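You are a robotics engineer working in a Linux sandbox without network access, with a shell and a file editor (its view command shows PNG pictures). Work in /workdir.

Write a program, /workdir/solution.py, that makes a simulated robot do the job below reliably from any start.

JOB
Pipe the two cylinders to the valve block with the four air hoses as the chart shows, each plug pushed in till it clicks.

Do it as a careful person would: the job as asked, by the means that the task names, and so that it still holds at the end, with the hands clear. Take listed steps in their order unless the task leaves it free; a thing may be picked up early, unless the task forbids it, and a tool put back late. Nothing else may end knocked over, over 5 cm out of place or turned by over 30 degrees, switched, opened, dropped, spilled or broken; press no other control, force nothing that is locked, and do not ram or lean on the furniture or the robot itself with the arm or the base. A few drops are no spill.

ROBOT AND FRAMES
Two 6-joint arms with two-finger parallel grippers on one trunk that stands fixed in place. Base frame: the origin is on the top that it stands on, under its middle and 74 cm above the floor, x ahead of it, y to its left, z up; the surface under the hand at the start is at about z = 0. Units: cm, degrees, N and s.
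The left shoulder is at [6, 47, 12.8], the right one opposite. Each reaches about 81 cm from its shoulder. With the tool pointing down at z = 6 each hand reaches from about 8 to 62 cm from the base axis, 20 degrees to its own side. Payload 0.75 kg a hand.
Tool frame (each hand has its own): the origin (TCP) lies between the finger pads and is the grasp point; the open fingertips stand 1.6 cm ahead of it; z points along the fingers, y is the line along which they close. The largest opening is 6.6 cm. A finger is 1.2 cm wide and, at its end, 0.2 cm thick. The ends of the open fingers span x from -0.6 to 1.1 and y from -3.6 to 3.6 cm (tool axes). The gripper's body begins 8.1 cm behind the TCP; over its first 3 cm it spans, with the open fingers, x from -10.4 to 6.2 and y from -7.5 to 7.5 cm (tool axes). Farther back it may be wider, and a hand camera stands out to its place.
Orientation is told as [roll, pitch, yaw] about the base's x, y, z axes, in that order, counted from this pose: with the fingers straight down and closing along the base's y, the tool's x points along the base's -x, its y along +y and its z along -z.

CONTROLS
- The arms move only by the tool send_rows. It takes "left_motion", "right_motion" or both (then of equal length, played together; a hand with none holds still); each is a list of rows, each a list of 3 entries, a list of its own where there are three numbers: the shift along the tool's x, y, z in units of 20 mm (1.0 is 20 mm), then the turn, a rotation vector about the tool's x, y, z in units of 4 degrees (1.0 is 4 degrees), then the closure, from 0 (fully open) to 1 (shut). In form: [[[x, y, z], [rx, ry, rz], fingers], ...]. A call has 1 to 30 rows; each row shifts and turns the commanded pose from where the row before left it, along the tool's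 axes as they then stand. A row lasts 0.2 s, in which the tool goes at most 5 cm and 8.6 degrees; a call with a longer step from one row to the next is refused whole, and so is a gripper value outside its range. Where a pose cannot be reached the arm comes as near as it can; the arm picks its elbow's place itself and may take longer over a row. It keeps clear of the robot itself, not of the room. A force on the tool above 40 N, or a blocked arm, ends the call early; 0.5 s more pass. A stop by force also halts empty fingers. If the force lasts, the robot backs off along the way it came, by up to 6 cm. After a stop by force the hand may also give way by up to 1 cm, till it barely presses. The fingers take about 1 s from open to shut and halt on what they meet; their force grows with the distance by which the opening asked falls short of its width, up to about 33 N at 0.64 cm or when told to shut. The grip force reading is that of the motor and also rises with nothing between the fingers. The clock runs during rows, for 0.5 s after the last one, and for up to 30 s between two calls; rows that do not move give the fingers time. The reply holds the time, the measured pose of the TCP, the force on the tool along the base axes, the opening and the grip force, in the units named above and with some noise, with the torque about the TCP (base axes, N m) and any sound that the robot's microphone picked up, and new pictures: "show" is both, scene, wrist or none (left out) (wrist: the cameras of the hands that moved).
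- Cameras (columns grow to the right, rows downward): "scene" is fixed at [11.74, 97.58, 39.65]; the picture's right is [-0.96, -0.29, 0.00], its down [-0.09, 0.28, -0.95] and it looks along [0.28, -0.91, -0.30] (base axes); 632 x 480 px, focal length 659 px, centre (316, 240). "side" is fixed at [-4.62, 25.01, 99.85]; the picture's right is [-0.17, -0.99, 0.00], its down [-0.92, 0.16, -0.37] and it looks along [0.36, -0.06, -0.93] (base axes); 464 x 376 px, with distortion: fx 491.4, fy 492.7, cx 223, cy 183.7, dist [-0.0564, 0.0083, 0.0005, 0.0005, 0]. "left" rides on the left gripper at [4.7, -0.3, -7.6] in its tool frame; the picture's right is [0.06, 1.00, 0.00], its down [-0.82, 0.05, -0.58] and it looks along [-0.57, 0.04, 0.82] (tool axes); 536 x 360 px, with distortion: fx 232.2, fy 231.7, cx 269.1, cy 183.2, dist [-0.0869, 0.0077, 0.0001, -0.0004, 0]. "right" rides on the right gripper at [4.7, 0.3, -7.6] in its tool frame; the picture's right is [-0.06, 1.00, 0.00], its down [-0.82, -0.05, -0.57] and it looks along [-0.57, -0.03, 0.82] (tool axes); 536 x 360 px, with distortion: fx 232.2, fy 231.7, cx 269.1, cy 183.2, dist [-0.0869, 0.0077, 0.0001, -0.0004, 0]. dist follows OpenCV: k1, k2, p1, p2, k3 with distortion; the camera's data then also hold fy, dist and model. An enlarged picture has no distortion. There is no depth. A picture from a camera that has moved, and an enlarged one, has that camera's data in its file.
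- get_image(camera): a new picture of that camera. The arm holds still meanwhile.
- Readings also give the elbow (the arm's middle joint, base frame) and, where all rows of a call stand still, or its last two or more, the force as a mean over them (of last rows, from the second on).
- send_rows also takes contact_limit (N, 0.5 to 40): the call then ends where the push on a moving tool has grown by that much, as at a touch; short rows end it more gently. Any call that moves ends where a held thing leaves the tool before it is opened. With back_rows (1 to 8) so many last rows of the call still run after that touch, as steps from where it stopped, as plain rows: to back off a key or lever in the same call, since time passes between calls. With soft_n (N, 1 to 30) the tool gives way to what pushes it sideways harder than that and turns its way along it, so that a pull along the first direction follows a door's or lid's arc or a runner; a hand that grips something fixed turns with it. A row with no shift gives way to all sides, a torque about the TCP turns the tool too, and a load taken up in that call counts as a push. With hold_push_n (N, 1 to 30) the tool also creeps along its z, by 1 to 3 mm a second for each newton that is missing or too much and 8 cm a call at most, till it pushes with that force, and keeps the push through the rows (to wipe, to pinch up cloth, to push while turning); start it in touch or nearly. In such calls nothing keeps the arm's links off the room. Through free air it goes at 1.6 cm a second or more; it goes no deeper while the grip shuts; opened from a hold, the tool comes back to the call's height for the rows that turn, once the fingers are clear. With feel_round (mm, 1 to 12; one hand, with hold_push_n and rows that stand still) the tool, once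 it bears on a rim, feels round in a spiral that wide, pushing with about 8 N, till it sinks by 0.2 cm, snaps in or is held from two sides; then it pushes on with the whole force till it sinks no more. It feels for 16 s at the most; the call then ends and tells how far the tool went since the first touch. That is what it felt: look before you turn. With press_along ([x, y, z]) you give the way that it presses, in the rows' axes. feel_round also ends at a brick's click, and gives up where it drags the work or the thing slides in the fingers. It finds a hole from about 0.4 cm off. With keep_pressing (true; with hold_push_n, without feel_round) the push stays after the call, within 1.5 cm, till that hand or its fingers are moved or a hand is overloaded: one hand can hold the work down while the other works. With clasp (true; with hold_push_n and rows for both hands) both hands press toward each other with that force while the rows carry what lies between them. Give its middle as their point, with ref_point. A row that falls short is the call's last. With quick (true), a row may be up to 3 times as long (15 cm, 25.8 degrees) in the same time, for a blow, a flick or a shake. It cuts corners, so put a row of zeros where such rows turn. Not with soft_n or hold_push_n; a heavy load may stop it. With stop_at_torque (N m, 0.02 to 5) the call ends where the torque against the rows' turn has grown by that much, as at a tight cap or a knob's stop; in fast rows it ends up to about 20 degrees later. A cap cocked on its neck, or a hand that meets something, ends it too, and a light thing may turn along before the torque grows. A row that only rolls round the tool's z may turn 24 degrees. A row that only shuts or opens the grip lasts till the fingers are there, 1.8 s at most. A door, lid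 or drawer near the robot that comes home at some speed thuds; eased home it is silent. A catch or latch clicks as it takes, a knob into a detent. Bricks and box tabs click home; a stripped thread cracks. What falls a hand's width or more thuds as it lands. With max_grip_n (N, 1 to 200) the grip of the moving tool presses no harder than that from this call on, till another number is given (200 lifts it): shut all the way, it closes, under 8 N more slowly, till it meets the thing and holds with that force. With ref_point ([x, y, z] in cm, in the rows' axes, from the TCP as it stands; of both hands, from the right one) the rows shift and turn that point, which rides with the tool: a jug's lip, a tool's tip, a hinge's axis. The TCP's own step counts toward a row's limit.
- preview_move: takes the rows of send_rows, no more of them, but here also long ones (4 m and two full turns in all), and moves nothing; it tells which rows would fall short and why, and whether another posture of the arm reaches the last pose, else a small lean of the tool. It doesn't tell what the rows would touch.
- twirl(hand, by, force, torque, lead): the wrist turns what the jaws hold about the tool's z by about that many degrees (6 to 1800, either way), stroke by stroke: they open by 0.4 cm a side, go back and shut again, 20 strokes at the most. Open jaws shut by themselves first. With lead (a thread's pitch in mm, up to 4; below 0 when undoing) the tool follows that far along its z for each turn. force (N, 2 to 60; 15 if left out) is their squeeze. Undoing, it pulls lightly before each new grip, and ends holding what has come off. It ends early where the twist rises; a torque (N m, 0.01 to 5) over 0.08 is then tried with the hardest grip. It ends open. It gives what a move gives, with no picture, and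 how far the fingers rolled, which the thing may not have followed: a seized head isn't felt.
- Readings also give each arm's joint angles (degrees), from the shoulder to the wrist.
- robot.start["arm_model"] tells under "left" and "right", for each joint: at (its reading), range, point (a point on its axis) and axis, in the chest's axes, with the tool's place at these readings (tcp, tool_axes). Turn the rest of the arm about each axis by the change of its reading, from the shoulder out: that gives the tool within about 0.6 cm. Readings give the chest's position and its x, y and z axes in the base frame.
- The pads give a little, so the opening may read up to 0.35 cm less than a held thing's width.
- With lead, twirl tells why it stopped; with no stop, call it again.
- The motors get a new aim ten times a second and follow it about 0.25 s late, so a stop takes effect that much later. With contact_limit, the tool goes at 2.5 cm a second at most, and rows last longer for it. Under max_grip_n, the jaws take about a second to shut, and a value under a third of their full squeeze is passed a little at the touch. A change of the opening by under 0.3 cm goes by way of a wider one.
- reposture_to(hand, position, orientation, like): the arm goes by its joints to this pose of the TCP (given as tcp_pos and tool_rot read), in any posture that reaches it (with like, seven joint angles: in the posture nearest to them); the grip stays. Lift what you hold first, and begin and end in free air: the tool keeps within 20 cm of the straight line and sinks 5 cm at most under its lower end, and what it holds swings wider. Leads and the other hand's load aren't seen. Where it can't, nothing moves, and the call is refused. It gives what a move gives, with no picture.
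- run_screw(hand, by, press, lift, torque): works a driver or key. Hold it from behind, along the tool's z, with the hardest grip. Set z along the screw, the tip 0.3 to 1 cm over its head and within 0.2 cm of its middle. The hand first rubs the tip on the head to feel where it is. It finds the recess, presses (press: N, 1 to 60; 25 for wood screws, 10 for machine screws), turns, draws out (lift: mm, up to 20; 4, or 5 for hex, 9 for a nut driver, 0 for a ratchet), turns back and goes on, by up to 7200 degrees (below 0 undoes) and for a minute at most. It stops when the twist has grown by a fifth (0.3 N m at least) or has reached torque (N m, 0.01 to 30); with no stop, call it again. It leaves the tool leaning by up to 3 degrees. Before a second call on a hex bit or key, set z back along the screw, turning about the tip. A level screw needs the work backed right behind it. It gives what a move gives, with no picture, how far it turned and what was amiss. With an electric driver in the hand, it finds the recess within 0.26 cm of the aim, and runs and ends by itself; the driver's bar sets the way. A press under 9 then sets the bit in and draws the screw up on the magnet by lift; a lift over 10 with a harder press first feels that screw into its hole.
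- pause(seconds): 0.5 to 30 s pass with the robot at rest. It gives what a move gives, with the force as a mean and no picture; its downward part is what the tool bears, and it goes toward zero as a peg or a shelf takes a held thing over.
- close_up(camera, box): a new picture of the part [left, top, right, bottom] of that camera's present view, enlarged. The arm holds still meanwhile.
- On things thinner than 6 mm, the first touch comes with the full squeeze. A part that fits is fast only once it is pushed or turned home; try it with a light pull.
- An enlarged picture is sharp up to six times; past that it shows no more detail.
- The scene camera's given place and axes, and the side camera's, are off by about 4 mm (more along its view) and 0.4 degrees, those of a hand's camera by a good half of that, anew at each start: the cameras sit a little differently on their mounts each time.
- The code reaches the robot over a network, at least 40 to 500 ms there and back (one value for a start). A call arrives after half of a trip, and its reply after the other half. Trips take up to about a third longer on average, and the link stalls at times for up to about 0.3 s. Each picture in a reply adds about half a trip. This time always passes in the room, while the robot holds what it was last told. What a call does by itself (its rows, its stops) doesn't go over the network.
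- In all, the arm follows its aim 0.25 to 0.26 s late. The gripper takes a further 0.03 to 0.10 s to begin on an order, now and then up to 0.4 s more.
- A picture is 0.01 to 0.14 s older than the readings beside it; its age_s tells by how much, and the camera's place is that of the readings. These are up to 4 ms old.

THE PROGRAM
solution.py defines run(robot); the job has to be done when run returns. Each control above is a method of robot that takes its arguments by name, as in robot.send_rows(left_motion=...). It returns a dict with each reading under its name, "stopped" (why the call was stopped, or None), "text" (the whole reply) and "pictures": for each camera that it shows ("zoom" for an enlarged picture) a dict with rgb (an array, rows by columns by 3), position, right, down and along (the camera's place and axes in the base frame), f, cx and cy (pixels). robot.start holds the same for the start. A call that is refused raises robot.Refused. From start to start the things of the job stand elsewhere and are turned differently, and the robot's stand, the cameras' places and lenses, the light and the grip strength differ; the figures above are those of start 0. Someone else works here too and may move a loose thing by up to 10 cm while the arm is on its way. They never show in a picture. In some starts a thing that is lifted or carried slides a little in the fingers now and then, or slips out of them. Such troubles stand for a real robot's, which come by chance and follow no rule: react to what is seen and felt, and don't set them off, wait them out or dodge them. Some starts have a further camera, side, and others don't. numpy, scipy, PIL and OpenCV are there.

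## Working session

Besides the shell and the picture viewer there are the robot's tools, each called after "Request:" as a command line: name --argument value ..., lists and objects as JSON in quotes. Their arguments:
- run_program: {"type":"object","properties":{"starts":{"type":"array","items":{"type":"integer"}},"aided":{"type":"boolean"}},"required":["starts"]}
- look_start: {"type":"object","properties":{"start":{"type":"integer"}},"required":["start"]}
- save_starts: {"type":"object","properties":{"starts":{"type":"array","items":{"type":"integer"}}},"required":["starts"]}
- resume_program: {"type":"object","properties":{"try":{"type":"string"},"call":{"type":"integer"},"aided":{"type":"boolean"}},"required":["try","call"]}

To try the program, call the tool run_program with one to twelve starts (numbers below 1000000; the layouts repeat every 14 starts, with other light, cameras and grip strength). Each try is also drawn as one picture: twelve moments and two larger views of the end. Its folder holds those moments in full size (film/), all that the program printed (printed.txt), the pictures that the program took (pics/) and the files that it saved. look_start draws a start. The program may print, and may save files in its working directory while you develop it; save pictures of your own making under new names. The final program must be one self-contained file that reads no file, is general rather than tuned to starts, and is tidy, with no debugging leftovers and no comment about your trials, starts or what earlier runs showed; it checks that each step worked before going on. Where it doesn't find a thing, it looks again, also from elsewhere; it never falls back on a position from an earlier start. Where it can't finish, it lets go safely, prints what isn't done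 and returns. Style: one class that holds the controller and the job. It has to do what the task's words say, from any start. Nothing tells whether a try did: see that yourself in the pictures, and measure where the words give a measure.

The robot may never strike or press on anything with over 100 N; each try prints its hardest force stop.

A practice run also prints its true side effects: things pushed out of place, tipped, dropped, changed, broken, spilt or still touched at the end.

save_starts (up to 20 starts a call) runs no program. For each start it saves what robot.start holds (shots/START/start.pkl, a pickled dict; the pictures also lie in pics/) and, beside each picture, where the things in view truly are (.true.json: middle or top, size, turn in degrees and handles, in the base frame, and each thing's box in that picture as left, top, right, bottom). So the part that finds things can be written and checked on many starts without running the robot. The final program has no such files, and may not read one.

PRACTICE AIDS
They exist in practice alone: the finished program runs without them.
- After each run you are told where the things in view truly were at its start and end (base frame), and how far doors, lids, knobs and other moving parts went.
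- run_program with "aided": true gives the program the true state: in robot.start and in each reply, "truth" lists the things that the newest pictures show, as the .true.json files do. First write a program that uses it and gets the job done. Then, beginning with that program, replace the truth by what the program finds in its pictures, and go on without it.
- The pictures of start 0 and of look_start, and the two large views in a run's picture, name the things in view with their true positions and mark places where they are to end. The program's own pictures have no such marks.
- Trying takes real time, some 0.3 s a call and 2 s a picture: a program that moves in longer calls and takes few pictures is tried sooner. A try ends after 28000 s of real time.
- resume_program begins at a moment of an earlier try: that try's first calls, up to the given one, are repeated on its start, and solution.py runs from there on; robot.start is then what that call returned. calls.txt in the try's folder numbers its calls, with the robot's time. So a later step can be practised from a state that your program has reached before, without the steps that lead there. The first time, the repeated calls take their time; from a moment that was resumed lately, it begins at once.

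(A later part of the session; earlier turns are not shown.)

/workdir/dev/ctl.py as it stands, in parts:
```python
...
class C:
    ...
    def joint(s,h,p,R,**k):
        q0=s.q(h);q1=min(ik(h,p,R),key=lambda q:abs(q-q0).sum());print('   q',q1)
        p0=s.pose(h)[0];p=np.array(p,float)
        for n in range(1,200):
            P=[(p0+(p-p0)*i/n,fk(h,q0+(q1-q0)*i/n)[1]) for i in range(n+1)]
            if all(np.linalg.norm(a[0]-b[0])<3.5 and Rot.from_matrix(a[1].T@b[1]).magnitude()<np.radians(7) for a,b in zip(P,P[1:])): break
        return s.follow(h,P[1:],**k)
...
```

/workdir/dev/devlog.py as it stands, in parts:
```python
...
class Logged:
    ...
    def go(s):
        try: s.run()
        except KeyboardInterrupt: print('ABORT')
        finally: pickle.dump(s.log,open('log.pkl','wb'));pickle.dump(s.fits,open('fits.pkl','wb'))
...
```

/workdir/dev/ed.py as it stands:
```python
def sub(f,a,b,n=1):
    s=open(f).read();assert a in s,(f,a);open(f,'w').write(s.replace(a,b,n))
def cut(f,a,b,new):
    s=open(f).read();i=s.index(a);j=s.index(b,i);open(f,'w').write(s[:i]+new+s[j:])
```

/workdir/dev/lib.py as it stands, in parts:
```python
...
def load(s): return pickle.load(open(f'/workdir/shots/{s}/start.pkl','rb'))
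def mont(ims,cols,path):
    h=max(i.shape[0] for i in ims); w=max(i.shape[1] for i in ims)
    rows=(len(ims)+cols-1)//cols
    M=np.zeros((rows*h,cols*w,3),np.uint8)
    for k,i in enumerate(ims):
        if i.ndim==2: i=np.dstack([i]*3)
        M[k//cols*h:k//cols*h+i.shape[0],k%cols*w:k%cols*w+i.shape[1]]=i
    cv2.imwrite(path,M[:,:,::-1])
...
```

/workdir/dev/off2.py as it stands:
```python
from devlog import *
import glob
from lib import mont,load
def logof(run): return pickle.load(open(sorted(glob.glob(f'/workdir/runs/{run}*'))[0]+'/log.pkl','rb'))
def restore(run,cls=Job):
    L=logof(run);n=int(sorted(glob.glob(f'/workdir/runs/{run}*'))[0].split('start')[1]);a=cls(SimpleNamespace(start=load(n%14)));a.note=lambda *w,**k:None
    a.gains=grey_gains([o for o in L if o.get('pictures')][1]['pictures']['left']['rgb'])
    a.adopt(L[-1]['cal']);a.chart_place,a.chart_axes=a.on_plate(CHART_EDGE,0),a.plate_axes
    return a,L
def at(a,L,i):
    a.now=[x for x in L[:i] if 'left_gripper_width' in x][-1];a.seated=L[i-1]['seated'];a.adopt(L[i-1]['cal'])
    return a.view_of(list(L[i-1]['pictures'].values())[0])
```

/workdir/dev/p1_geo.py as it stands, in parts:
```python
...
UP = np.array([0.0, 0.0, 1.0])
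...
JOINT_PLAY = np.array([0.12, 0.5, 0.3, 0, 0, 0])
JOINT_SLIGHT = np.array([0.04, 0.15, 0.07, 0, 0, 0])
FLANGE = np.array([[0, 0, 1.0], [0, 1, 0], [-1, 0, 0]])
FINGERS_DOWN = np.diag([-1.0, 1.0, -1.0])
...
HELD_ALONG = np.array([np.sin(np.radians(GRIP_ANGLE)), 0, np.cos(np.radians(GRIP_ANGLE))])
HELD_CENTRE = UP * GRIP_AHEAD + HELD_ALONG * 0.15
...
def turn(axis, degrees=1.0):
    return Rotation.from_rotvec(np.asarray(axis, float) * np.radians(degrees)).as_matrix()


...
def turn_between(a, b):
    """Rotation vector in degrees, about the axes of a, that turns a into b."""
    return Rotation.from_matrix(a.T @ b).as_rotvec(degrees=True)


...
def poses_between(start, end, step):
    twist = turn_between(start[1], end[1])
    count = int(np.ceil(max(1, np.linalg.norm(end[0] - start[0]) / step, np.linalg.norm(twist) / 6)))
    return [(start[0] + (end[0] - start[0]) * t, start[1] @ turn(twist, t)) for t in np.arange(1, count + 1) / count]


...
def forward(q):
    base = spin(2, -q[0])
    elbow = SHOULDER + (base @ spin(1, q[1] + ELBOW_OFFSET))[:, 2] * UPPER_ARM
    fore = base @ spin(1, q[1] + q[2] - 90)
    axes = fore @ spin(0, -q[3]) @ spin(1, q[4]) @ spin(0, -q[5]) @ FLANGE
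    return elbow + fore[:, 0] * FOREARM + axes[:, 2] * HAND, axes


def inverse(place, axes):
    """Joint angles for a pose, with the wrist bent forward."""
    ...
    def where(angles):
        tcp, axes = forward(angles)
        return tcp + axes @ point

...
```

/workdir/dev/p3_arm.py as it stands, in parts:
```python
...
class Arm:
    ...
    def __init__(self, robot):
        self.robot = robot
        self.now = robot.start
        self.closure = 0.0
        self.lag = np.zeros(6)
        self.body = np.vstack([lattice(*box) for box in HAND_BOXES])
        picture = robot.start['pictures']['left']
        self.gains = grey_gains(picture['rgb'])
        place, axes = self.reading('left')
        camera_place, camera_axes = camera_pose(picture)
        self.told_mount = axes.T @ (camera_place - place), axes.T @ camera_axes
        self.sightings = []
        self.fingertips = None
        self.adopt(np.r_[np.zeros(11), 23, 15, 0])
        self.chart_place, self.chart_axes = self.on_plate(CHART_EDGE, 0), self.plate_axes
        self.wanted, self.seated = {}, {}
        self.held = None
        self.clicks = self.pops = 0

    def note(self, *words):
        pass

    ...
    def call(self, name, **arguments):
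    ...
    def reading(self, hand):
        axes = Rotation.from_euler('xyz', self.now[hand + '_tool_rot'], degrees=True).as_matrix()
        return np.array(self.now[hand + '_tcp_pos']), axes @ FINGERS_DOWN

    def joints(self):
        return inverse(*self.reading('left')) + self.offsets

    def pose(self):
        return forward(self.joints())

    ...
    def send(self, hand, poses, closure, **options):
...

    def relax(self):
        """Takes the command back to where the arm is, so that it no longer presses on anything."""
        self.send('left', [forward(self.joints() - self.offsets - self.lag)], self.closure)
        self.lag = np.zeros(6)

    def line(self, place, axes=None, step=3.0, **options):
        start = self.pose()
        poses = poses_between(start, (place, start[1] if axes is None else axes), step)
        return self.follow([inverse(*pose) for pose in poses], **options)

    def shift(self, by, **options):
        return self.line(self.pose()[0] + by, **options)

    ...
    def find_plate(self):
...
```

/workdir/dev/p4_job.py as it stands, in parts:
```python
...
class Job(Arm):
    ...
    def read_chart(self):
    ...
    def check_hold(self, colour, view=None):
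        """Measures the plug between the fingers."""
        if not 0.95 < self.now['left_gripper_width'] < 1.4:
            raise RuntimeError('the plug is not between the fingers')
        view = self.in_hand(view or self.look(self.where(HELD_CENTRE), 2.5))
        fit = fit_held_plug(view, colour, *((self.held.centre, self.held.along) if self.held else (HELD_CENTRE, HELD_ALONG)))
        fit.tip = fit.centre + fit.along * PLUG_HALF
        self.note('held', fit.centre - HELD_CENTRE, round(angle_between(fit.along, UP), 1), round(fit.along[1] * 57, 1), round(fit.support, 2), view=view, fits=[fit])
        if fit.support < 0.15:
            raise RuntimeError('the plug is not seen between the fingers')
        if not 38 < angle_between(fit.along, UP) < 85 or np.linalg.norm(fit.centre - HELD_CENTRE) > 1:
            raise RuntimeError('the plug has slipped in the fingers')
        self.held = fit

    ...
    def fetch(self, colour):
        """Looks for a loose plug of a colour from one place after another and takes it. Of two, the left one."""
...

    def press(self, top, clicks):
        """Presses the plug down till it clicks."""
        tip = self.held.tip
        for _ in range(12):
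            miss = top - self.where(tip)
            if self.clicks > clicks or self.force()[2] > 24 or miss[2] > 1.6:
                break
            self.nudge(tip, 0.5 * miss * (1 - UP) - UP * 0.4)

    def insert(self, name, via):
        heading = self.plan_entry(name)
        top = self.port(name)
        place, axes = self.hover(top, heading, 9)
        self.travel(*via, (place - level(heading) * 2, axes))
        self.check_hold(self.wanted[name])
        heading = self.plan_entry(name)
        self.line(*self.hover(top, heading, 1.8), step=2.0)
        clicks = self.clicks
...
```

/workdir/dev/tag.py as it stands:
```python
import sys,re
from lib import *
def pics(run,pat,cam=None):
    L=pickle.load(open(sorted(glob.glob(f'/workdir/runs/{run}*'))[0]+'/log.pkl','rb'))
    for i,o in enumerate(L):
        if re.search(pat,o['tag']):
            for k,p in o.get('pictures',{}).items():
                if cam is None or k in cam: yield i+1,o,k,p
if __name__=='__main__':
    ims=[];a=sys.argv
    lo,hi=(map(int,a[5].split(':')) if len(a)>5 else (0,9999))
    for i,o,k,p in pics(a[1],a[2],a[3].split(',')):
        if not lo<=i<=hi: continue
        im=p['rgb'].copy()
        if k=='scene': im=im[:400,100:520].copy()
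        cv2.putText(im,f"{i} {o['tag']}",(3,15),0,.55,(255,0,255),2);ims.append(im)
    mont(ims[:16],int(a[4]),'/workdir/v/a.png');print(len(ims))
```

```bash
cd /workdir; awk '/^11[5-9] |^12[0-9] |^13[0-9] |^14[0-9] /{f=1} /^150 /{f=0} f' runs/016_start7/printed.txt | cut -c1-190 | head -70; echo ......; awk '/^228 /{f=1} /^285 /{f=0} f' runs/016_start7/printed.txt | cut -c1-190
```

```text
115 PIC check_hold<insert ('black', array([-1.8, -4.3, 16.2]), 2)  
    > held [ 0.22 -0.   -0.01] 59.0 0.1 0.37
    > entry 4 (0.042174297400823346, -25)
116 insert<connect 161.7 [-0.85 -5.18  9.44] F [-0.6, -0.6, 1.7] w 1.19  
117 PIC sight_port<insert ('black', array([-0.1, -5.5,  8.4]), 0)  
    > held [ 0.21 -0.    0.02] 58.7 0.0 0.44
    > port [ 0.13 -0.08  0.08] 0.99 tip [-0.11 -0.12  1.61] tilt [  0.35  -0.39 -57.  ]
118 creep<insert 163.2 [-0.72 -5.16  8.48] F [-0.6, 3.7, 0.5] w 1.19  
119 PIC sight_port<insert ('black', array([ 0. , -5.5,  7.5]), 1)  
    > held [ 0.21 -0.    0.01] 58.8 0.0 0.47
    > port [ 0.13 -0.06  0.06] 0.99 tip [-0.01 -0.05  0.66] tilt [  0.1    0.75 -56.99]
120 creep<insert 164.8 [-0.7  -5.17  8.3 ] F [-1.2, 3.0, 1.1] w 1.19  
    > aim [ 0.01 -0.05  0.47]
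121 enter<insert 165.7 [-0.75 -5.19  7.6 ] F [-2.4, 4.3, 4.7] w 1.19  
    > sunk [-0.06 -0.01 -0.24]
122 enter<insert 166.7 [-0.73 -5.23  7.54] F [-2.3, 5.8, 5.2] w 1.19  
    > sunk [-0.03 -0.04 -0.3 ]
123 enter<insert 167.6 [-0.77 -5.24  7.47] F [-2.3, 5.1, 6.3] w 1.19  
    > sunk [-0.07 -0.03 -0.37]
124 press<insert 168.6 [-0.68 -5.3   7.25] F [-6.0, 10.8, 12.9] w 1.2  
125 press<insert 169.5 [-0.55 -5.42  7.16] F [-5.8, 9.4, 14.7] w 1.2  
126 press<insert 170.4 [-0.47 -5.47  7.09] F [-3.1, 9.2, 16.0] w 1.16  
127 press<insert 171.3 [-0.44 -5.49  7.07] F [-3.7, 8.5, 17.3] w 1.16  
128 press<insert 172.2 [-0.41 -5.49  7.05] F [-2.4, 7.9, 21.0] w 1.16  
129 press<insert 173.1 [-0.38 -5.53  6.92] F [-1.4, 7.0, 23.1] w 1.15  
130 press<insert 174.0 [-0.37 -5.5   6.83] F [1.1, 4.9, 23.5] w 1.15  
131 press<insert 174.9 [-0.39 -5.52  6.76] F [1.3, 6.0, 26.2] w 1.15  
    > RESULT 4 False [ 0.39 -0.21 -1.06] [ 1.28  3.21  1.36  1.52 -0.81  1.06]
132 relax<insert 175.8 [-0.36 -5.51  6.77] F [-2.3, 0.2, 0.2] w 1.15  
133 PIC sight_port<insert ('black', array([ 0.3, -5.7,  6. ]), 14)  
    > held [-0.03 -0.   -0.08] 63.5 -0.1 0.34
    > port [ 0.07 -0.05  0.07] 0.41 tip [ 0.35 -0.17 -0.8 ] tilt [ -2.66   6.58 -56.56]
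134 insert<connect 177.3 [-0.46 -5.39  6.84] F [4.7, -10.6, -14.6] w 1.16  
135 insert<connect 178.2 [-0.35 -5.32  9.01] F [1.6, -4.2, -2.9] w 1.15  
136 insert<connect 179.1 [-0.35 -5.31  9.01] F [0.4, -4.4, -1.3] w 1.15  
137 PIC sight_port<insert ('black', array([ 0.3, -5.6,  8.3]), 4)  
    > held [ 0.08  0.01 -0.25] 64.1 -0.6 0.33
    > port [ 0.13 -0.1   0.07] 0.96 tip [0.11 0.02 1.45] tilt [ -3.05   3.61 -56.8 ]
    > entry 4 (0.7423011446551006, -25)
138 insert<connect 180.8 [-0.58 -5.17  8.95] F [0.6, -0.2, 1.4] w 1.15  
139 creep<insert 181.7 [-0.61 -5.19  8.14] F [-0.3, 3.6, 2.1] w 1.15  
140 PIC sight_port<insert ('black', array([ 0.1, -5.5,  7.4]), 1)  
    > held [ 0.05 -0.   -0.2 ] 63.1 -0.6 0.41
    > port [ 0.05 -0.07  0.09] 0.89 tip [ 0.17 -0.09  0.61] tilt [  0.81   0.16 -56.99]
141 creep<insert 183.2 [-0.62 -5.15  8.03] F [-0.2, 0.7, 0.5] w 1.15  
142 creep<insert 184.2 [-0.83 -5.24  7.79] F [0.4, -0.4, 1.1] w 1.15  
143 creep<insert 185.1 [-0.81 -5.27  7.81] F [0.0, -0.4, 1.0] w 1.15  
144 creep<insert 185.9 [-0.76 -5.19  7.79] F [0.1, -3.6, -3.0] w 1.15  
    > aim [ 0.02 -0.04  0.25]
145 enter<insert 186.8 [-0.76 -5.17  7.42] F [0.4, -1.4, 3.3] w 1.15  
    > sunk [ 0.02 -0.02 -0.12]
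146 enter<insert 187.8 [-0.76 -5.18  7.31] F [0.4, -2.0, 3.0] w 1.15  
    > sunk [ 0.02 -0.02 -0.23]
147 enter<insert 188.7 [-0.77 -5.18  7.21] F [0.6, -0.1, 5.7] w 1.15  
    > sunk [ 0.01 -0.01 -0.33]
148 press<insert 189.6 [-0.74 -5.22  6.98] F [-3.2, 6.5, 9.8] w 1.15  
149 press<insert 190.5 [-0.69 -5.3   6.89] F [-4.3, 8.6, 12.3] w 1.15  
......
228 insert<connect 300.2 [-1.05 -1.42  9.59] F [-0.9, -1.3, 1.9] w 1.14  
229 PIC sight_port<insert ('red', array([-0.1, -1.9,  8.5]), 1)  
    > held [ 0.19 -0.01  0.25] 61.3 -0.1 0.63
    > port [ 0.11 -0.1   0.05] 0.98 tip [-0.06 -0.04  1.75] tilt [  0.69  -0.11 -57.  ]
230 creep<insert 301.7 [-1.05 -1.5   8.46] F [-1.6, 4.0, 0.8] w 1.15  
231 PIC sight_port<insert ('red', array([-0.1, -1.9,  7.4]), 2)  
    > held [ 0.19 -0.02  0.26] 61.7 -1.1 0.62
    > port [ 0.13 -0.09  0.08] 0.98 tip [-0.13 -0.09  0.55] tilt [ -0.69   0.74 -56.99]
232 creep<insert 303.0 [-0.91 -1.56  8.31] F [-0.9, 3.3, 0.8] w 1.15  
    > aim [ 0.01 -0.12  0.39]
233 enter<insert 303.9 [-0.83 -1.58  7.71] F [-2.0, 3.5, 3.5] w 1.14  
    > sunk [ 0.08 -0.1  -0.21]
234 enter<insert 304.8 [-0.79 -1.65  7.55] F [-1.8, 3.4, 3.9] w 1.14  
    > sunk [ 0.15 -0.14 -0.37]
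235 press<insert 305.7 [-0.74 -1.7   7.39] F [-0.2, 2.2, 7.9] w 1.14  
236 press<insert 306.6 [-0.73 -1.72  7.28] F [2.0, 0.9, 8.7] w 1.14  
237 press<insert 307.6 [-0.73 -1.72  7.19] F [1.2, 0.9, 13.1] w 1.14  
238 press<insert 308.5 [-0.71 -1.75  7.02] F [1.1, -1.8, 14.3] w 1.15  
239 press<insert 309.4 [-0.72 -1.73  6.89] F [2.5, 1.5, 18.3] w 1.15  
240 press<insert 310.3 [-0.73 -1.74  6.85] F [0.9, 2.9, 22.5] w 1.19  
241 press<insert 311.2 [-0.71 -1.75  6.77] F [0.6, 3.7, 22.6] w 1.19  
242 press<insert 312.2 [-0.81 -1.72  6.29] F [1.7, 4.5, 23.5] w 1.15  
    > RESULT 3 False [ 0.17 -0.08 -1.63] [ 0.99  2.39  1.19  1.44 -0.77  0.23]
243 relax<insert 313.2 [-0.79 -1.7   6.3 ] F [-3.9, 5.3, 4.3] w 1.15  
244 PIC sight_port<insert ('red', array([ 0.1, -2.1,  6.2]), 10)  
    > held [-0.68 -0.01 -0.15] 64.2 -0.3 0.77
    > port [ 0.1  -0.15  0.07] 0.31 tip [ 0.17 -0.06 -0.64] tilt [ -1.46   6.52 -56.61]
245 insert<connect 314.7 [-0.87 -1.67  7.18] F [1.2, -3.4, -1.6] w 1.15  
246 insert<connect 315.6 [-0.88 -1.6   8.46] F [1.3, -4.4, -2.6] w 1.15  
247 insert<connect 316.5 [-0.89 -1.57  8.45] F [1.1, -4.0, -2.6] w 1.15  
248 PIC sight_port<insert ('red', array([ 0. , -2. ,  8.3]), 4)  
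    > held [-0.61 -0.01 -0.23] 65.1 -0.6 0.73
    > port [ 0.1  -0.07  0.09] 0.96 tip [-0.04 -0.07  1.49] tilt [ -2.2    3.54 -56.85]
    > entry 3 (1.3539454964872786, -15)
249 insert<connect 318.4 [-1.04 -1.61  8.15] F [0.5, 4.2, 1.2] w 1.15  
250 creep<insert 319.3 [-0.94 -1.71  7.59] F [-0.4, 3.1, -0.1] w 1.15  
251 PIC sight_port<insert ('red', array([ 0.1, -1.9,  7.5]), 1)  
    > held [-0.61 -0.01 -0.23] 65.1 -0.4 0.67
    > port [ 0.05 -0.07  0.08] 0.71 tip [ 0.13 -0.12  0.7 ] tilt [  0.24   0.91 -56.99]
252 creep<insert 320.8 [-0.95 -1.61  7.18] F [0.2, 0.4, 1.5] w 1.15  
253 creep<insert 321.9 [-1.05 -1.68  7.15] F [0.3, 0.3, 0.7] w 1.15  
    > aim [ 0.02 -0.06  0.26]
254 enter<insert 323.0 [-1.05 -1.67  6.6 ] F [0.7, 1.7, 4.2] w 1.15  
    > sunk [ 0.02 -0.01 -0.29]
255 enter<insert 323.9 [-1.06 -1.69  6.48] F [-0.7, 1.7, 7.5] w 1.15  
    > sunk [ 0.01 -0.02 -0.42]
256 press<insert 324.8 [-1.05 -1.71  6.32] F [-4.1, 8.4, 11.4] w 1.14  
257 press<insert 325.7 [-0.93 -1.79  6.22] F [-4.5, 9.5, 12.6] w 1.15  
258 press<insert 326.6 [-0.91 -1.81  6.19] F [-7.1, 11.7, 20.0] w 1.15  
259 press<insert 327.5 [-0.92 -1.82  6.18] F [-7.3, 13.0, 22.9] w 1.15  
260 press<insert 328.4 [-0.93 -1.83  6.19] F [-8.3, 16.4, 28.2] w 1.15  
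    > RESULT 3 False [ 0.19 -0.12 -0.69] [ 0.32  2.38  0.36 -0.07 -2.02  0.18]
261 relax<insert 329.4 [-0.92 -1.81  6.2 ] F [-1.4, 0.0, 0.0] w 1.15  
262 PIC sight_port<insert ('red', array([ 0.1, -2. ,  6.2]), 8)  
    > held [-0.82 -0.02 -0.02] 64.8 0.4 0.6
    > port [ 0.37 -0.19  0.05] 0.58 tip [ 0.16 -0.04 -0.54] tilt [  2.01   4.57 -56.78]
263 insert<connect 330.9 [-0.89 -1.88  7.23] F [-0.2, -3.2, -3.3] w 1.15  
264 insert<connect 331.8 [-0.88 -1.77  8.26] F [0.9, -4.1, -2.4] w 1.15  
265 insert<connect 332.7 [-0.88 -1.75  8.26] F [0.2, -4.3, -3.5] w 1.15  
266 PIC sight_port<insert ('red', array([ 0.2, -2. ,  8.3]), 5)  
    > held [-0.64 -0.02 -0.23] 70.9 0.6 0.55
    > port [ 0.06 -0.08  0.09] 0.87 tip [ 0.04 -0.06  1.43] tilt [ -3.49   3.38 -56.79]
    > entry 3 (1.7941499500066986, -15)
267 insert<connect 334.3 [-0.9  -1.51  8.08] F [-1.0, -1.5, 1.2] w 1.15  
268 creep<insert 335.2 [-1.06 -1.52  7.41] F [0.0, 2.8, 2.1] w 1.15  
269 creep<insert 336.1 [-1.06 -1.81  7.47] F [0.0, 4.0, 1.2] w 1.15  
270 PIC sight_port<insert ('red', array([ 0. , -2. ,  7.6]), 1)  
    > held [-0.76 -0.02 -0.09] 68.3 0.3 0.57
    > port [ 0.14 -0.11 -0.01] 0.41 tip [ 0.17 -0.28  0.88] tilt [  2.4   -0.43 -56.95]
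271 creep<insert 337.6 [-1.16 -1.71  6.97] F [-0.4, 0.0, 3.0] w 1.15  
272 creep<insert 338.6 [-1.19 -1.67  6.9 ] F [0.6, -0.2, 2.0] w 1.15  
    > aim [ 0.04 -0.12  0.3 ]
273 enter<insert 339.5 [-1.19 -1.61  6.44] F [3.1, -0.9, 5.5] w 1.15  
    > sunk [ 0.04 -0.03 -0.15]
274 enter<insert 340.4 [-1.2  -1.6   6.29] F [3.0, -2.1, 7.5] w 1.15  
    > sunk [ 0.03 -0.01 -0.31]
275 press<insert 341.3 [-1.19 -1.66  6.14] F [-2.8, 6.6, 11.9] w 1.15  
276 press<insert 342.2 [-1.16 -1.7   6.07] F [-7.3, 13.7, 17.2] w 1.15  
277 press<insert 343.1 [-1.16 -1.7   6.06] F [-7.4, 14.4, 22.8] w 1.15  
278 press<insert 344.1 [-1.16 -1.71  6.04] F [-11.1, 17.3, 29.1] w 1.15  
    > RESULT 3 False [ 0.11 -0.09 -0.53] [ 0.18  2.19  0.14 -0.03 -1.88 -0.04]
279 relax<insert 344.9 [-1.15 -1.7   6.05] F [-2.5, 3.7, 1.2] w 1.15  
280 PIC sight_port<insert ('red', array([-0.1, -1.9,  6.2]), 5)  
    > held [-0.8  -0.01 -0.09] 66.6 0.3 0.78
    > port [ 0.14 -0.1   0.05] 0.54 tip [ 0.2  -0.11 -0.53] tilt [  5.38   1.76 -56.72]
281 insert<connect 346.4 [-1.1  -1.7   7.04] F [0.2, -3.4, -2.2] w 1.15  
282 insert<connect 347.5 [-1.07 -1.71  8.04] F [0.6, -4.5, -3.5] w 1.15  
283 insert<connect 348.4 [-1.09 -1.7   8.12] F [-0.1, -4.1, -3.3] w 1.15  
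    > TROUBLE the plug did not click into 3
284 relax<let_go 349.3 [-1.09 -1.7   8.12] F [0.8, -0.6, -0.9] w 1.15  
```

```bash
cd /workdir/dev; cat > stiff.py <<'EOF'
from off2 import *
def jac(q):
    p,R=forward(q);J=np.zeros((6,6))
    for k in range(6):
        d=np.eye(6)[k]*.01;p2,R2=forward(q+d)
        J[:3,k]=(p2-p)/np.radians(.01)/100;J[3:,k]=R@np.radians(turn_between(R,R2))/np.radians(.01)
    return J
def rd(o):
    return np.array(o['left_tcp_pos']),Rotation.from_euler('xyz',o['left_tool_rot'],degrees=True).as_matrix()@FINGERS_DOWN
X=[];Y=[]
for run in ('016','015'):
  L=logof(run);C=None;prev=None
  for i,o in enumerate(L,1):
    if o['call']!='send_rows' or 'left_motion' not in o['args']: continue
    if o['tag'].startswith(('enter','press','relax')) and 'hold_push_n' not in o['args']:
        if C is None:
            C=rd(prev);q=inverse(*C);t0=jac(q).T@np.r_[prev['left_ft_force'],prev['left_wrist_torque']];l0=np.zeros(6)
        for r in o['args']['left_motion']: C=(C[0]+C[1]@np.array(r[0])*2,C[1]@turn(np.array(r[1])*4))
        q=inverse(*rd(o));lag=inverse(*C)-q;t=jac(q).T@np.r_[o['left_ft_force'],o['left_wrist_torque']]
        X.append(lag);Y.append(t-t0)
        if run=='016' and 120<i<135: print(i,lag,t)
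    else: C=None
    prev=o
X=np.array(X);Y=np.array(Y)
for k in range(6):
    K=X[:,k]@Y[:,k]/(X[:,k]@X[:,k]);print(k,round(K,3),'Nm/deg',round(K*57.3,1),'Nm/rad  resid',np.std(Y[:,k]-K*X[:,k]).round(3),'range',np.abs(Y[:,k]).max().round(2))
print(np.linalg.lstsq(X,Y,rcond=None)[0].T)
EOF
python stiff.py
```

```text
121 [-0.05  0.21  0.25 -0.34  0.07  0.63] [ 0.07 -1.6   0.27  0.1   0.49 -0.02]
122 [-0.07  0.37  0.36 -0.29 -0.02  0.8 ] [-0.31 -1.71  0.63  0.2   0.77 -0.03]
123 [-0.16  0.59  0.41 -0.44 -0.11  1.08] [-0.29 -2.24  0.03 -0.07  1.14 -0.07]
124 [-0.17  0.71  0.39 -0.05 -0.31  1.25] [-0.03 -4.41  0.43  0.11  1.75 -0.11]
125 [-0.14  0.82  0.82 -0.38 -0.67  1.61] [ 0.19 -5.22 -0.54 -0.22  1.86 -0.13]
126 [ 0.32  1.1   0.8   0.26 -0.68  1.12] [-0.82 -5.9  -1.25 -0.48  2.48 -0.13]
127 [ 0.51  1.46  1.19  0.29 -0.73  1.26] [-0.58 -6.43 -1.78 -0.6   2.6  -0.11]
128 [ 0.78  1.87  1.3   0.58 -0.65  1.41] [-0.83 -8.08 -3.21 -1.    2.93 -0.04]
129 [ 0.98  1.96  1.59  0.8  -0.82  1.47] [-1.06 -9.   -4.14 -1.31  3.3  -0.07]
130 [ 1.25  2.24  1.7   1.14 -0.86  1.4 ] [-1.42 -9.37 -5.16 -1.68  3.36 -0.08]
131 [ 1.4   2.44  2.    1.09 -1.12  1.52] [ -1.77 -10.48  -5.63  -1.85   3.95  -0.07]
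132 [-0.03 -0.85  0.68 -0.42 -0.18  0.45] [ 0.59 -0.09  0.12  0.16 -0.03  0.12]
0 -0.997 Nm/deg -57.1 Nm/rad  resid 0.543 range 2.02
1 -3.129 Nm/deg -179.3 Nm/rad  resid 1.691 range 13.57
2 -3.315 Nm/deg -190.0 Nm/rad  resid 1.006 range 8.17
3 -0.946 Nm/deg -54.2 Nm/rad  resid 0.397 range 2.19
4 -2.788 Nm/deg -159.7 Nm/rad  resid 0.767 range 5.03
5 -0.076 Nm/deg -4.4 Nm/rad  resid 0.056 range 0.16
[[-1.23 -0.36  0.43  0.14 -0.22  0.04]
 [ 1.36 -1.77 -1.08 -1.32  2.54 -0.89]
 [-0.51 -0.11 -1.97 -1.52 -0.13 -0.3 ]
 [ 0.07  0.02 -0.56 -0.69 -0.1  -0.23]
 [ 1.24  0.66 -1.   -0.23 -1.98  0.1 ]
 [ 0.08 -0.01  0.01 -0.05 -0.01 -0.09]]
```

```bash
cd /workdir/dev; cp -r /workdir/dev /workdir/dev_016; python - <<'EOF'
from ed import *
sub('p1_geo.py',"FLANGE =","JOINT_STIFFNESS = np.array([1.0, 3.5, 3.5, 0.95, 2.8, 1.0])  # N m per degree\nFLANGE =")
cut('p3_arm.py',"    def relax(self):","    def line(",'''    def lead(self, lag):
        """Sets how far each joint's command lies ahead of the joint."""
        q = self.joints()
        self.send('left', [forward(q - self.offsets + lag - self.lag)], self.closure)
        self.lag = q + lag - self.joints()

    def relax(self):
        self.lead(np.zeros(6))

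''')
cut('p4_job.py',"    def press(self, top, clicks):","    def insert(",'''    def press(self, top, clicks):
        """Presses the plug straight down till it clicks. The joints are soft: each is led by as much as its share
        of the load bends it, and only the shoulder moves on."""
        tip, start, shoulder = self.held.tip, self.joints(), np.eye(6)[1]
        poses = [forward(start + change) for change in np.eye(6) / 10]
        levers = np.array([(self.where(tip) - place - axes @ tip)[2] for place, axes in poses]) / np.radians(10)
        for push in (8, 12, 15, 18, 20, 22):
            if self.clicks > clicks or (top - self.where(tip))[2] > 1.3:
                break
            self.lead((start - self.joints()) * (1 - shoulder) + JOINT_PLAY * shoulder + push * levers / JOINT_STIFFNESS)
            self.note('push', push, self.where(tip) - top, self.joints() - start)

''')
sub('p4_job.py',"or np.linalg.norm(fit.centre - HELD_CENTRE) > 1:","or np.linalg.norm(fit.centre - HELD_CENTRE - HELD_ALONG * 0.25) > 0.8:")
EOF
cat > exp1.py <<'EOF'
from devlog import *
class E(X):
    def shot(s):
        s.call('close_up',camera='scene',box=[40,220,360,463])
    def draw_clear(s):
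        p,R=s.pose()
        s.shot()
        s.line(p+UP*.6)
        for d in ((-1,4),(-2,8),(-3.5,12),(-6,16),(-10,19),(-15,21),(-22,21)):
            s.line(p+[*d,.6],step=.8);s.shot()
        s.shift(UP*12);s.shot()
        raise KeyboardInterrupt
    def run(s):
        s.call('close_up',camera='scene',box=[110,320,230,411])
        s.send('right', poses_between(s.reading('right'), (np.array([25, -40, 25.0]), FINGERS_DOWN), 3), 0.0)
        s.find_plate();s.wanted=s.read_chart()
        s.fetch('red')
EOF
cat > ../solution.py <<'EOF'
import sys; sys.path.insert(0,'/workdir/dev')
from exp1 import *
def run(robot): E(robot).go()
EOF
python -c "import exp1"
```

```text
(no output)
```

Request:
run_program --starts '[0]' --aided true

```text
start 0: the program ran to its end; ended at 72 s after 48 calls; force stops 0; side effects: al red hose a is still touched; picture: runs/017_start0/film.png
truly, at the start (base frame, cm): blue air hose middle [42.6, 6.4, 0.3]; blue hose plug middle [43.2, 27.4, 0.6], turned 179.0 degrees; blue hose plug middle [42.2, -14.5, 0.6], turned 0.0 degrees; yellow air hose middle [38.0, 21.1, 0.3]; yellow hose plug middle [39.2, 42.0, 0.6], turned -4.0 degrees; yellow hose plug middle [36.8, 0.2, 0.6], turned 177.0 degrees; red air hose middle [48.9, 21.5, 0.4]; red hose plug middle [51.7, 42.2, 0.7], turned -12.0 degrees; red hose plug middle [46.3, 0.8, 0.6], turned 175.0 degrees; black air hose middle [41.3, 12.7, 0.5]; black hose plug middle [40.7, 33.6, 0.6], turned -180.0 degrees; black hose plug middle [45.4, -7.7, 0.6], turned 19.0 degrees; air line chart middle [58.2, 15.1, 13.3], turned -90.0 degrees; plug-in relay middle [31.8, -22.8, 2.0], turned -90.0 degrees; red fuse middle [25.8, -22.8, 1.9], turned -90.0 degrees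; terminal plug middle [19.8, -26.0, 1.7], turned -90.0 degrees
truly, at the end (base frame, cm): blue air hose middle [41.9, 6.4, 0.3]; blue hose plug middle [39.5, 27.2, 0.7], turned 10.0 degrees; blue hose plug middle [42.1, -14.5, 0.7], turned 180.0 degrees; yellow air hose middle [36.9, 21.1, 0.3]; yellow hose plug middle [33.9, 41.7, 0.7], turned 15.0 degrees; yellow hose plug middle [36.9, 0.2, 0.7], turned 177.0 degrees; red air hose middle [34.5, 45.6, 4.3]; red hose plug middle [33.9, 62.8, 13.2], turned -36.0 degrees; red hose plug middle [41.1, 26.7, 0.6], turned 21.0 degrees; black air hose middle [40.6, 12.6, 0.5]; black hose plug middle [37.1, 33.3, 0.7], turned 11.0 degrees; black hose plug middle [44.2, -8.0, 0.7], turned -163.0 degrees; power converter middle [25.8, -37.2, 1.8], turned -90.0 degrees; plug-in relay middle [31.8, -37.2, 2.0], turned -90.0 degrees; air line chart middle [45.4, 41.7, 15.0], turned -66.0 degrees; logic card middle [25.8, -32.4, 2.3], turned -90.0 degrees
 33.2 [13.15 18.82 29.09] F [-4.6, 0.9, -4.2] w 6.62  
20 PIC fetch<run ('black', array([17.4, 18.6,  0.6]), 90)  
    > plug 1.17 [ 22.93 -14.39   0.65] -88 2.0
    > plug 1.14 [28.35 27.3   0.65] 88 6.5
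    > plug 0.74 [27.5  23.63  0.65] -88 0.0
    > plug 0.64 [23.79  0.64  0.65] 88 3.4
21 close_in<fetch 39.9 [27.62 26.72  8.69] F [1.2, -0.8, 1.3] w 6.62  
22 PIC close_in<fetch ('red', array([28.4, 27.2,  0.7]), 89)  
    > near 1.18 [51.86 43.08  0.65] [0.17 0.98 0.  ]
23 PIC measure_lying<close_in ('red', array([28.4, 27.2,  0.7]), 89)  
    > lying [51.96 43.08  0.62] [0.11 0.99 0.  ] 1.0 clutter [0. 0. 0.]
    > grasp 6.3 -32 60
24 take<fetch 43.2 [27.79 26.74  3.89] F [0.9, -0.5, 2.3] w 3.31  
25 PIC measure_lying<take ('red', array([28.4, 27.2,  0.7]), 89)  
    > lying [51.96 43.12  0.68] [ 0.11  0.99 -0.  ] 0.97 clutter [0. 0. 0.]
26 creep<set_down 45.0 [27.74 26.81  2.93] F [-3.9, 0.8, 1.6] w 3.31  
27 set_down<take 46.0 [27.87 26.82  2.31] F [-3.7, 0.2, 1.4] w 3.31  
28 set_down<take 47.1 [27.91 26.76  1.83] F [-7.1, 1.2, 4.5] w 3.33  
29 set_down<take 48.1 [27.89 26.77  1.81] F [-3.4, 0.5, 7.8] w 3.28  
    > down [ 0.07 -0.01  0.11]
30 take<fetch 49.5 [27.87 26.73  1.65] F [-0.7, -0.2, 3.8] w 1.18  
31 PIC shot<draw_clear ('red', array([28.5, 27. ,  0.6]), 90)  
32 draw_clear<take 51.3 [27.76 26.65  1.79] F [0.3, -0.8, -3.7] w 1.16  
33 draw_clear<take 53.4 [26.91 30.43  2.39] F [5.1, -3.1, -2.4] w 1.16  
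34 PIC shot<draw_clear ('red', array([27.5, 30.7,  1.4]), 90)  
35 draw_clear<take 56.0 [26.04 34.71  2.3 ] F [4.9, -2.7, -2.5] w 1.16  
36 PIC shot<draw_clear ('red', array([26.6, 35. ,  1.3]), 90)  
37 draw_clear<take 58.5 [24.56 38.79  2.23] F [5.2, -0.1, -2.3] w 1.16  
38 PIC shot<draw_clear ('red', array([25.1, 39.1,  1.2]), 90)  
39 draw_clear<take 61.1 [22.2  42.78  2.15] F [4.2, -0.4, -2.6] w 1.16  
40 PIC shot<draw_clear ('red', array([22.8, 43.1,  1.2]), 90)  
41 draw_clear<take 64.0 [18.15 45.89  2.35] F [4.7, 1.0, -2.7] w 1.16  
42 PIC shot<draw_clear ('red', array([18.8, 46.2,  1.4]), 90)  
43 draw_clear<take 66.8 [13.3  47.97  2.36] F [3.0, 1.4, -1.8] w 1.16  
44 PIC shot<draw_clear ('red', array([13.9, 48.2,  1.4]), 90)  
45 draw_clear<take 69.2 [10.27 47.86  2.51] F [3.8, 0.8, -2.0] w 1.16  
46 PIC shot<draw_clear ('red', array([10.8, 48.2,  1.5]), 90)  
47 draw_clear<take 71.3 [10.02 47.62 14.12] F [0.1, -1.1, -4.6] w 1.16  
48 PIC shot<draw_clear ('red', array([10.6, 47.8, 13.1]), 90) [([45.4, 41.7, 15.0], -66.0)] 
ABORT
```

```bash
cd /workdir/dev; python tag.py 017 'shot|^run' zoom 4
```

```text
10
```

View /workdir/v/a.png

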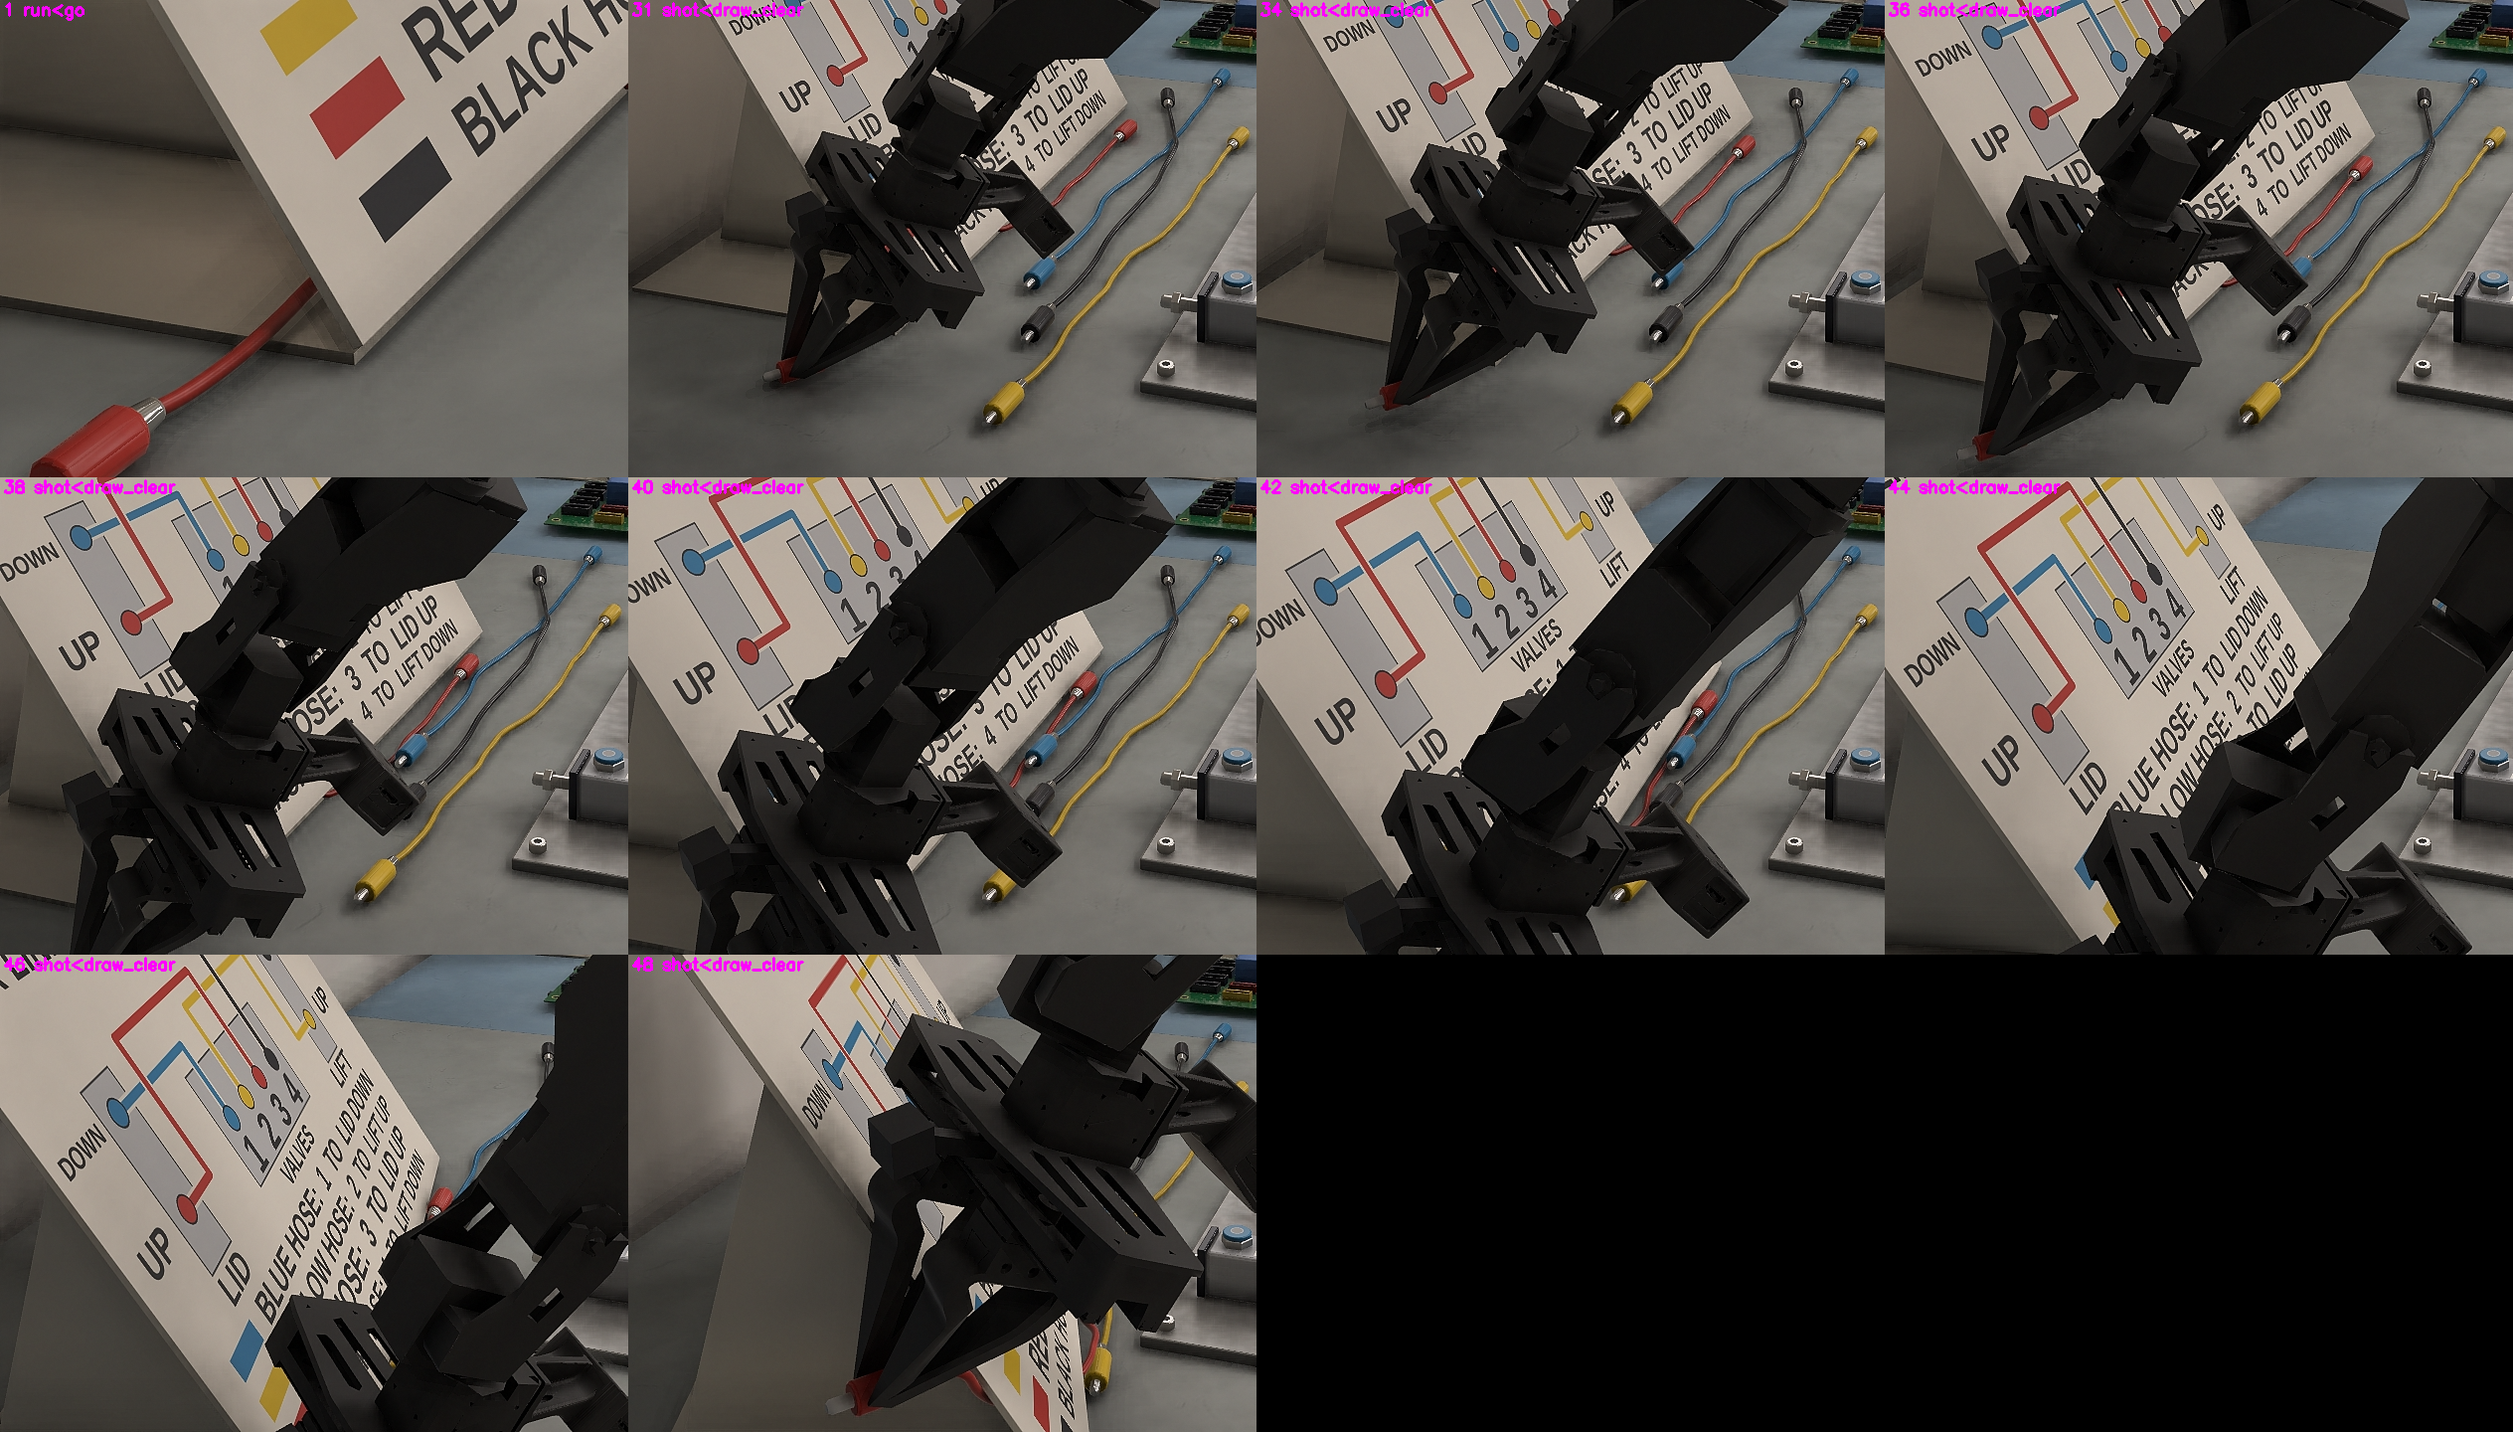

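```bash
cd /workdir/dev; python - <<'EOF'
from lib import *
ims=[]
for n in (0,4,10,11,5,3):
    s=load(n)
    for k,p in s['pictures'].items():
        if k in('scene','side','right'):
            im=p['rgb'].copy();cv2.putText(im,f'{n} {k}',(3,20),0,.7,(255,0,255),2);ims.append(im)
print(len(ims));mont(ims,4,'/workdir/v/a.png')
EOF
```

```text
18
```

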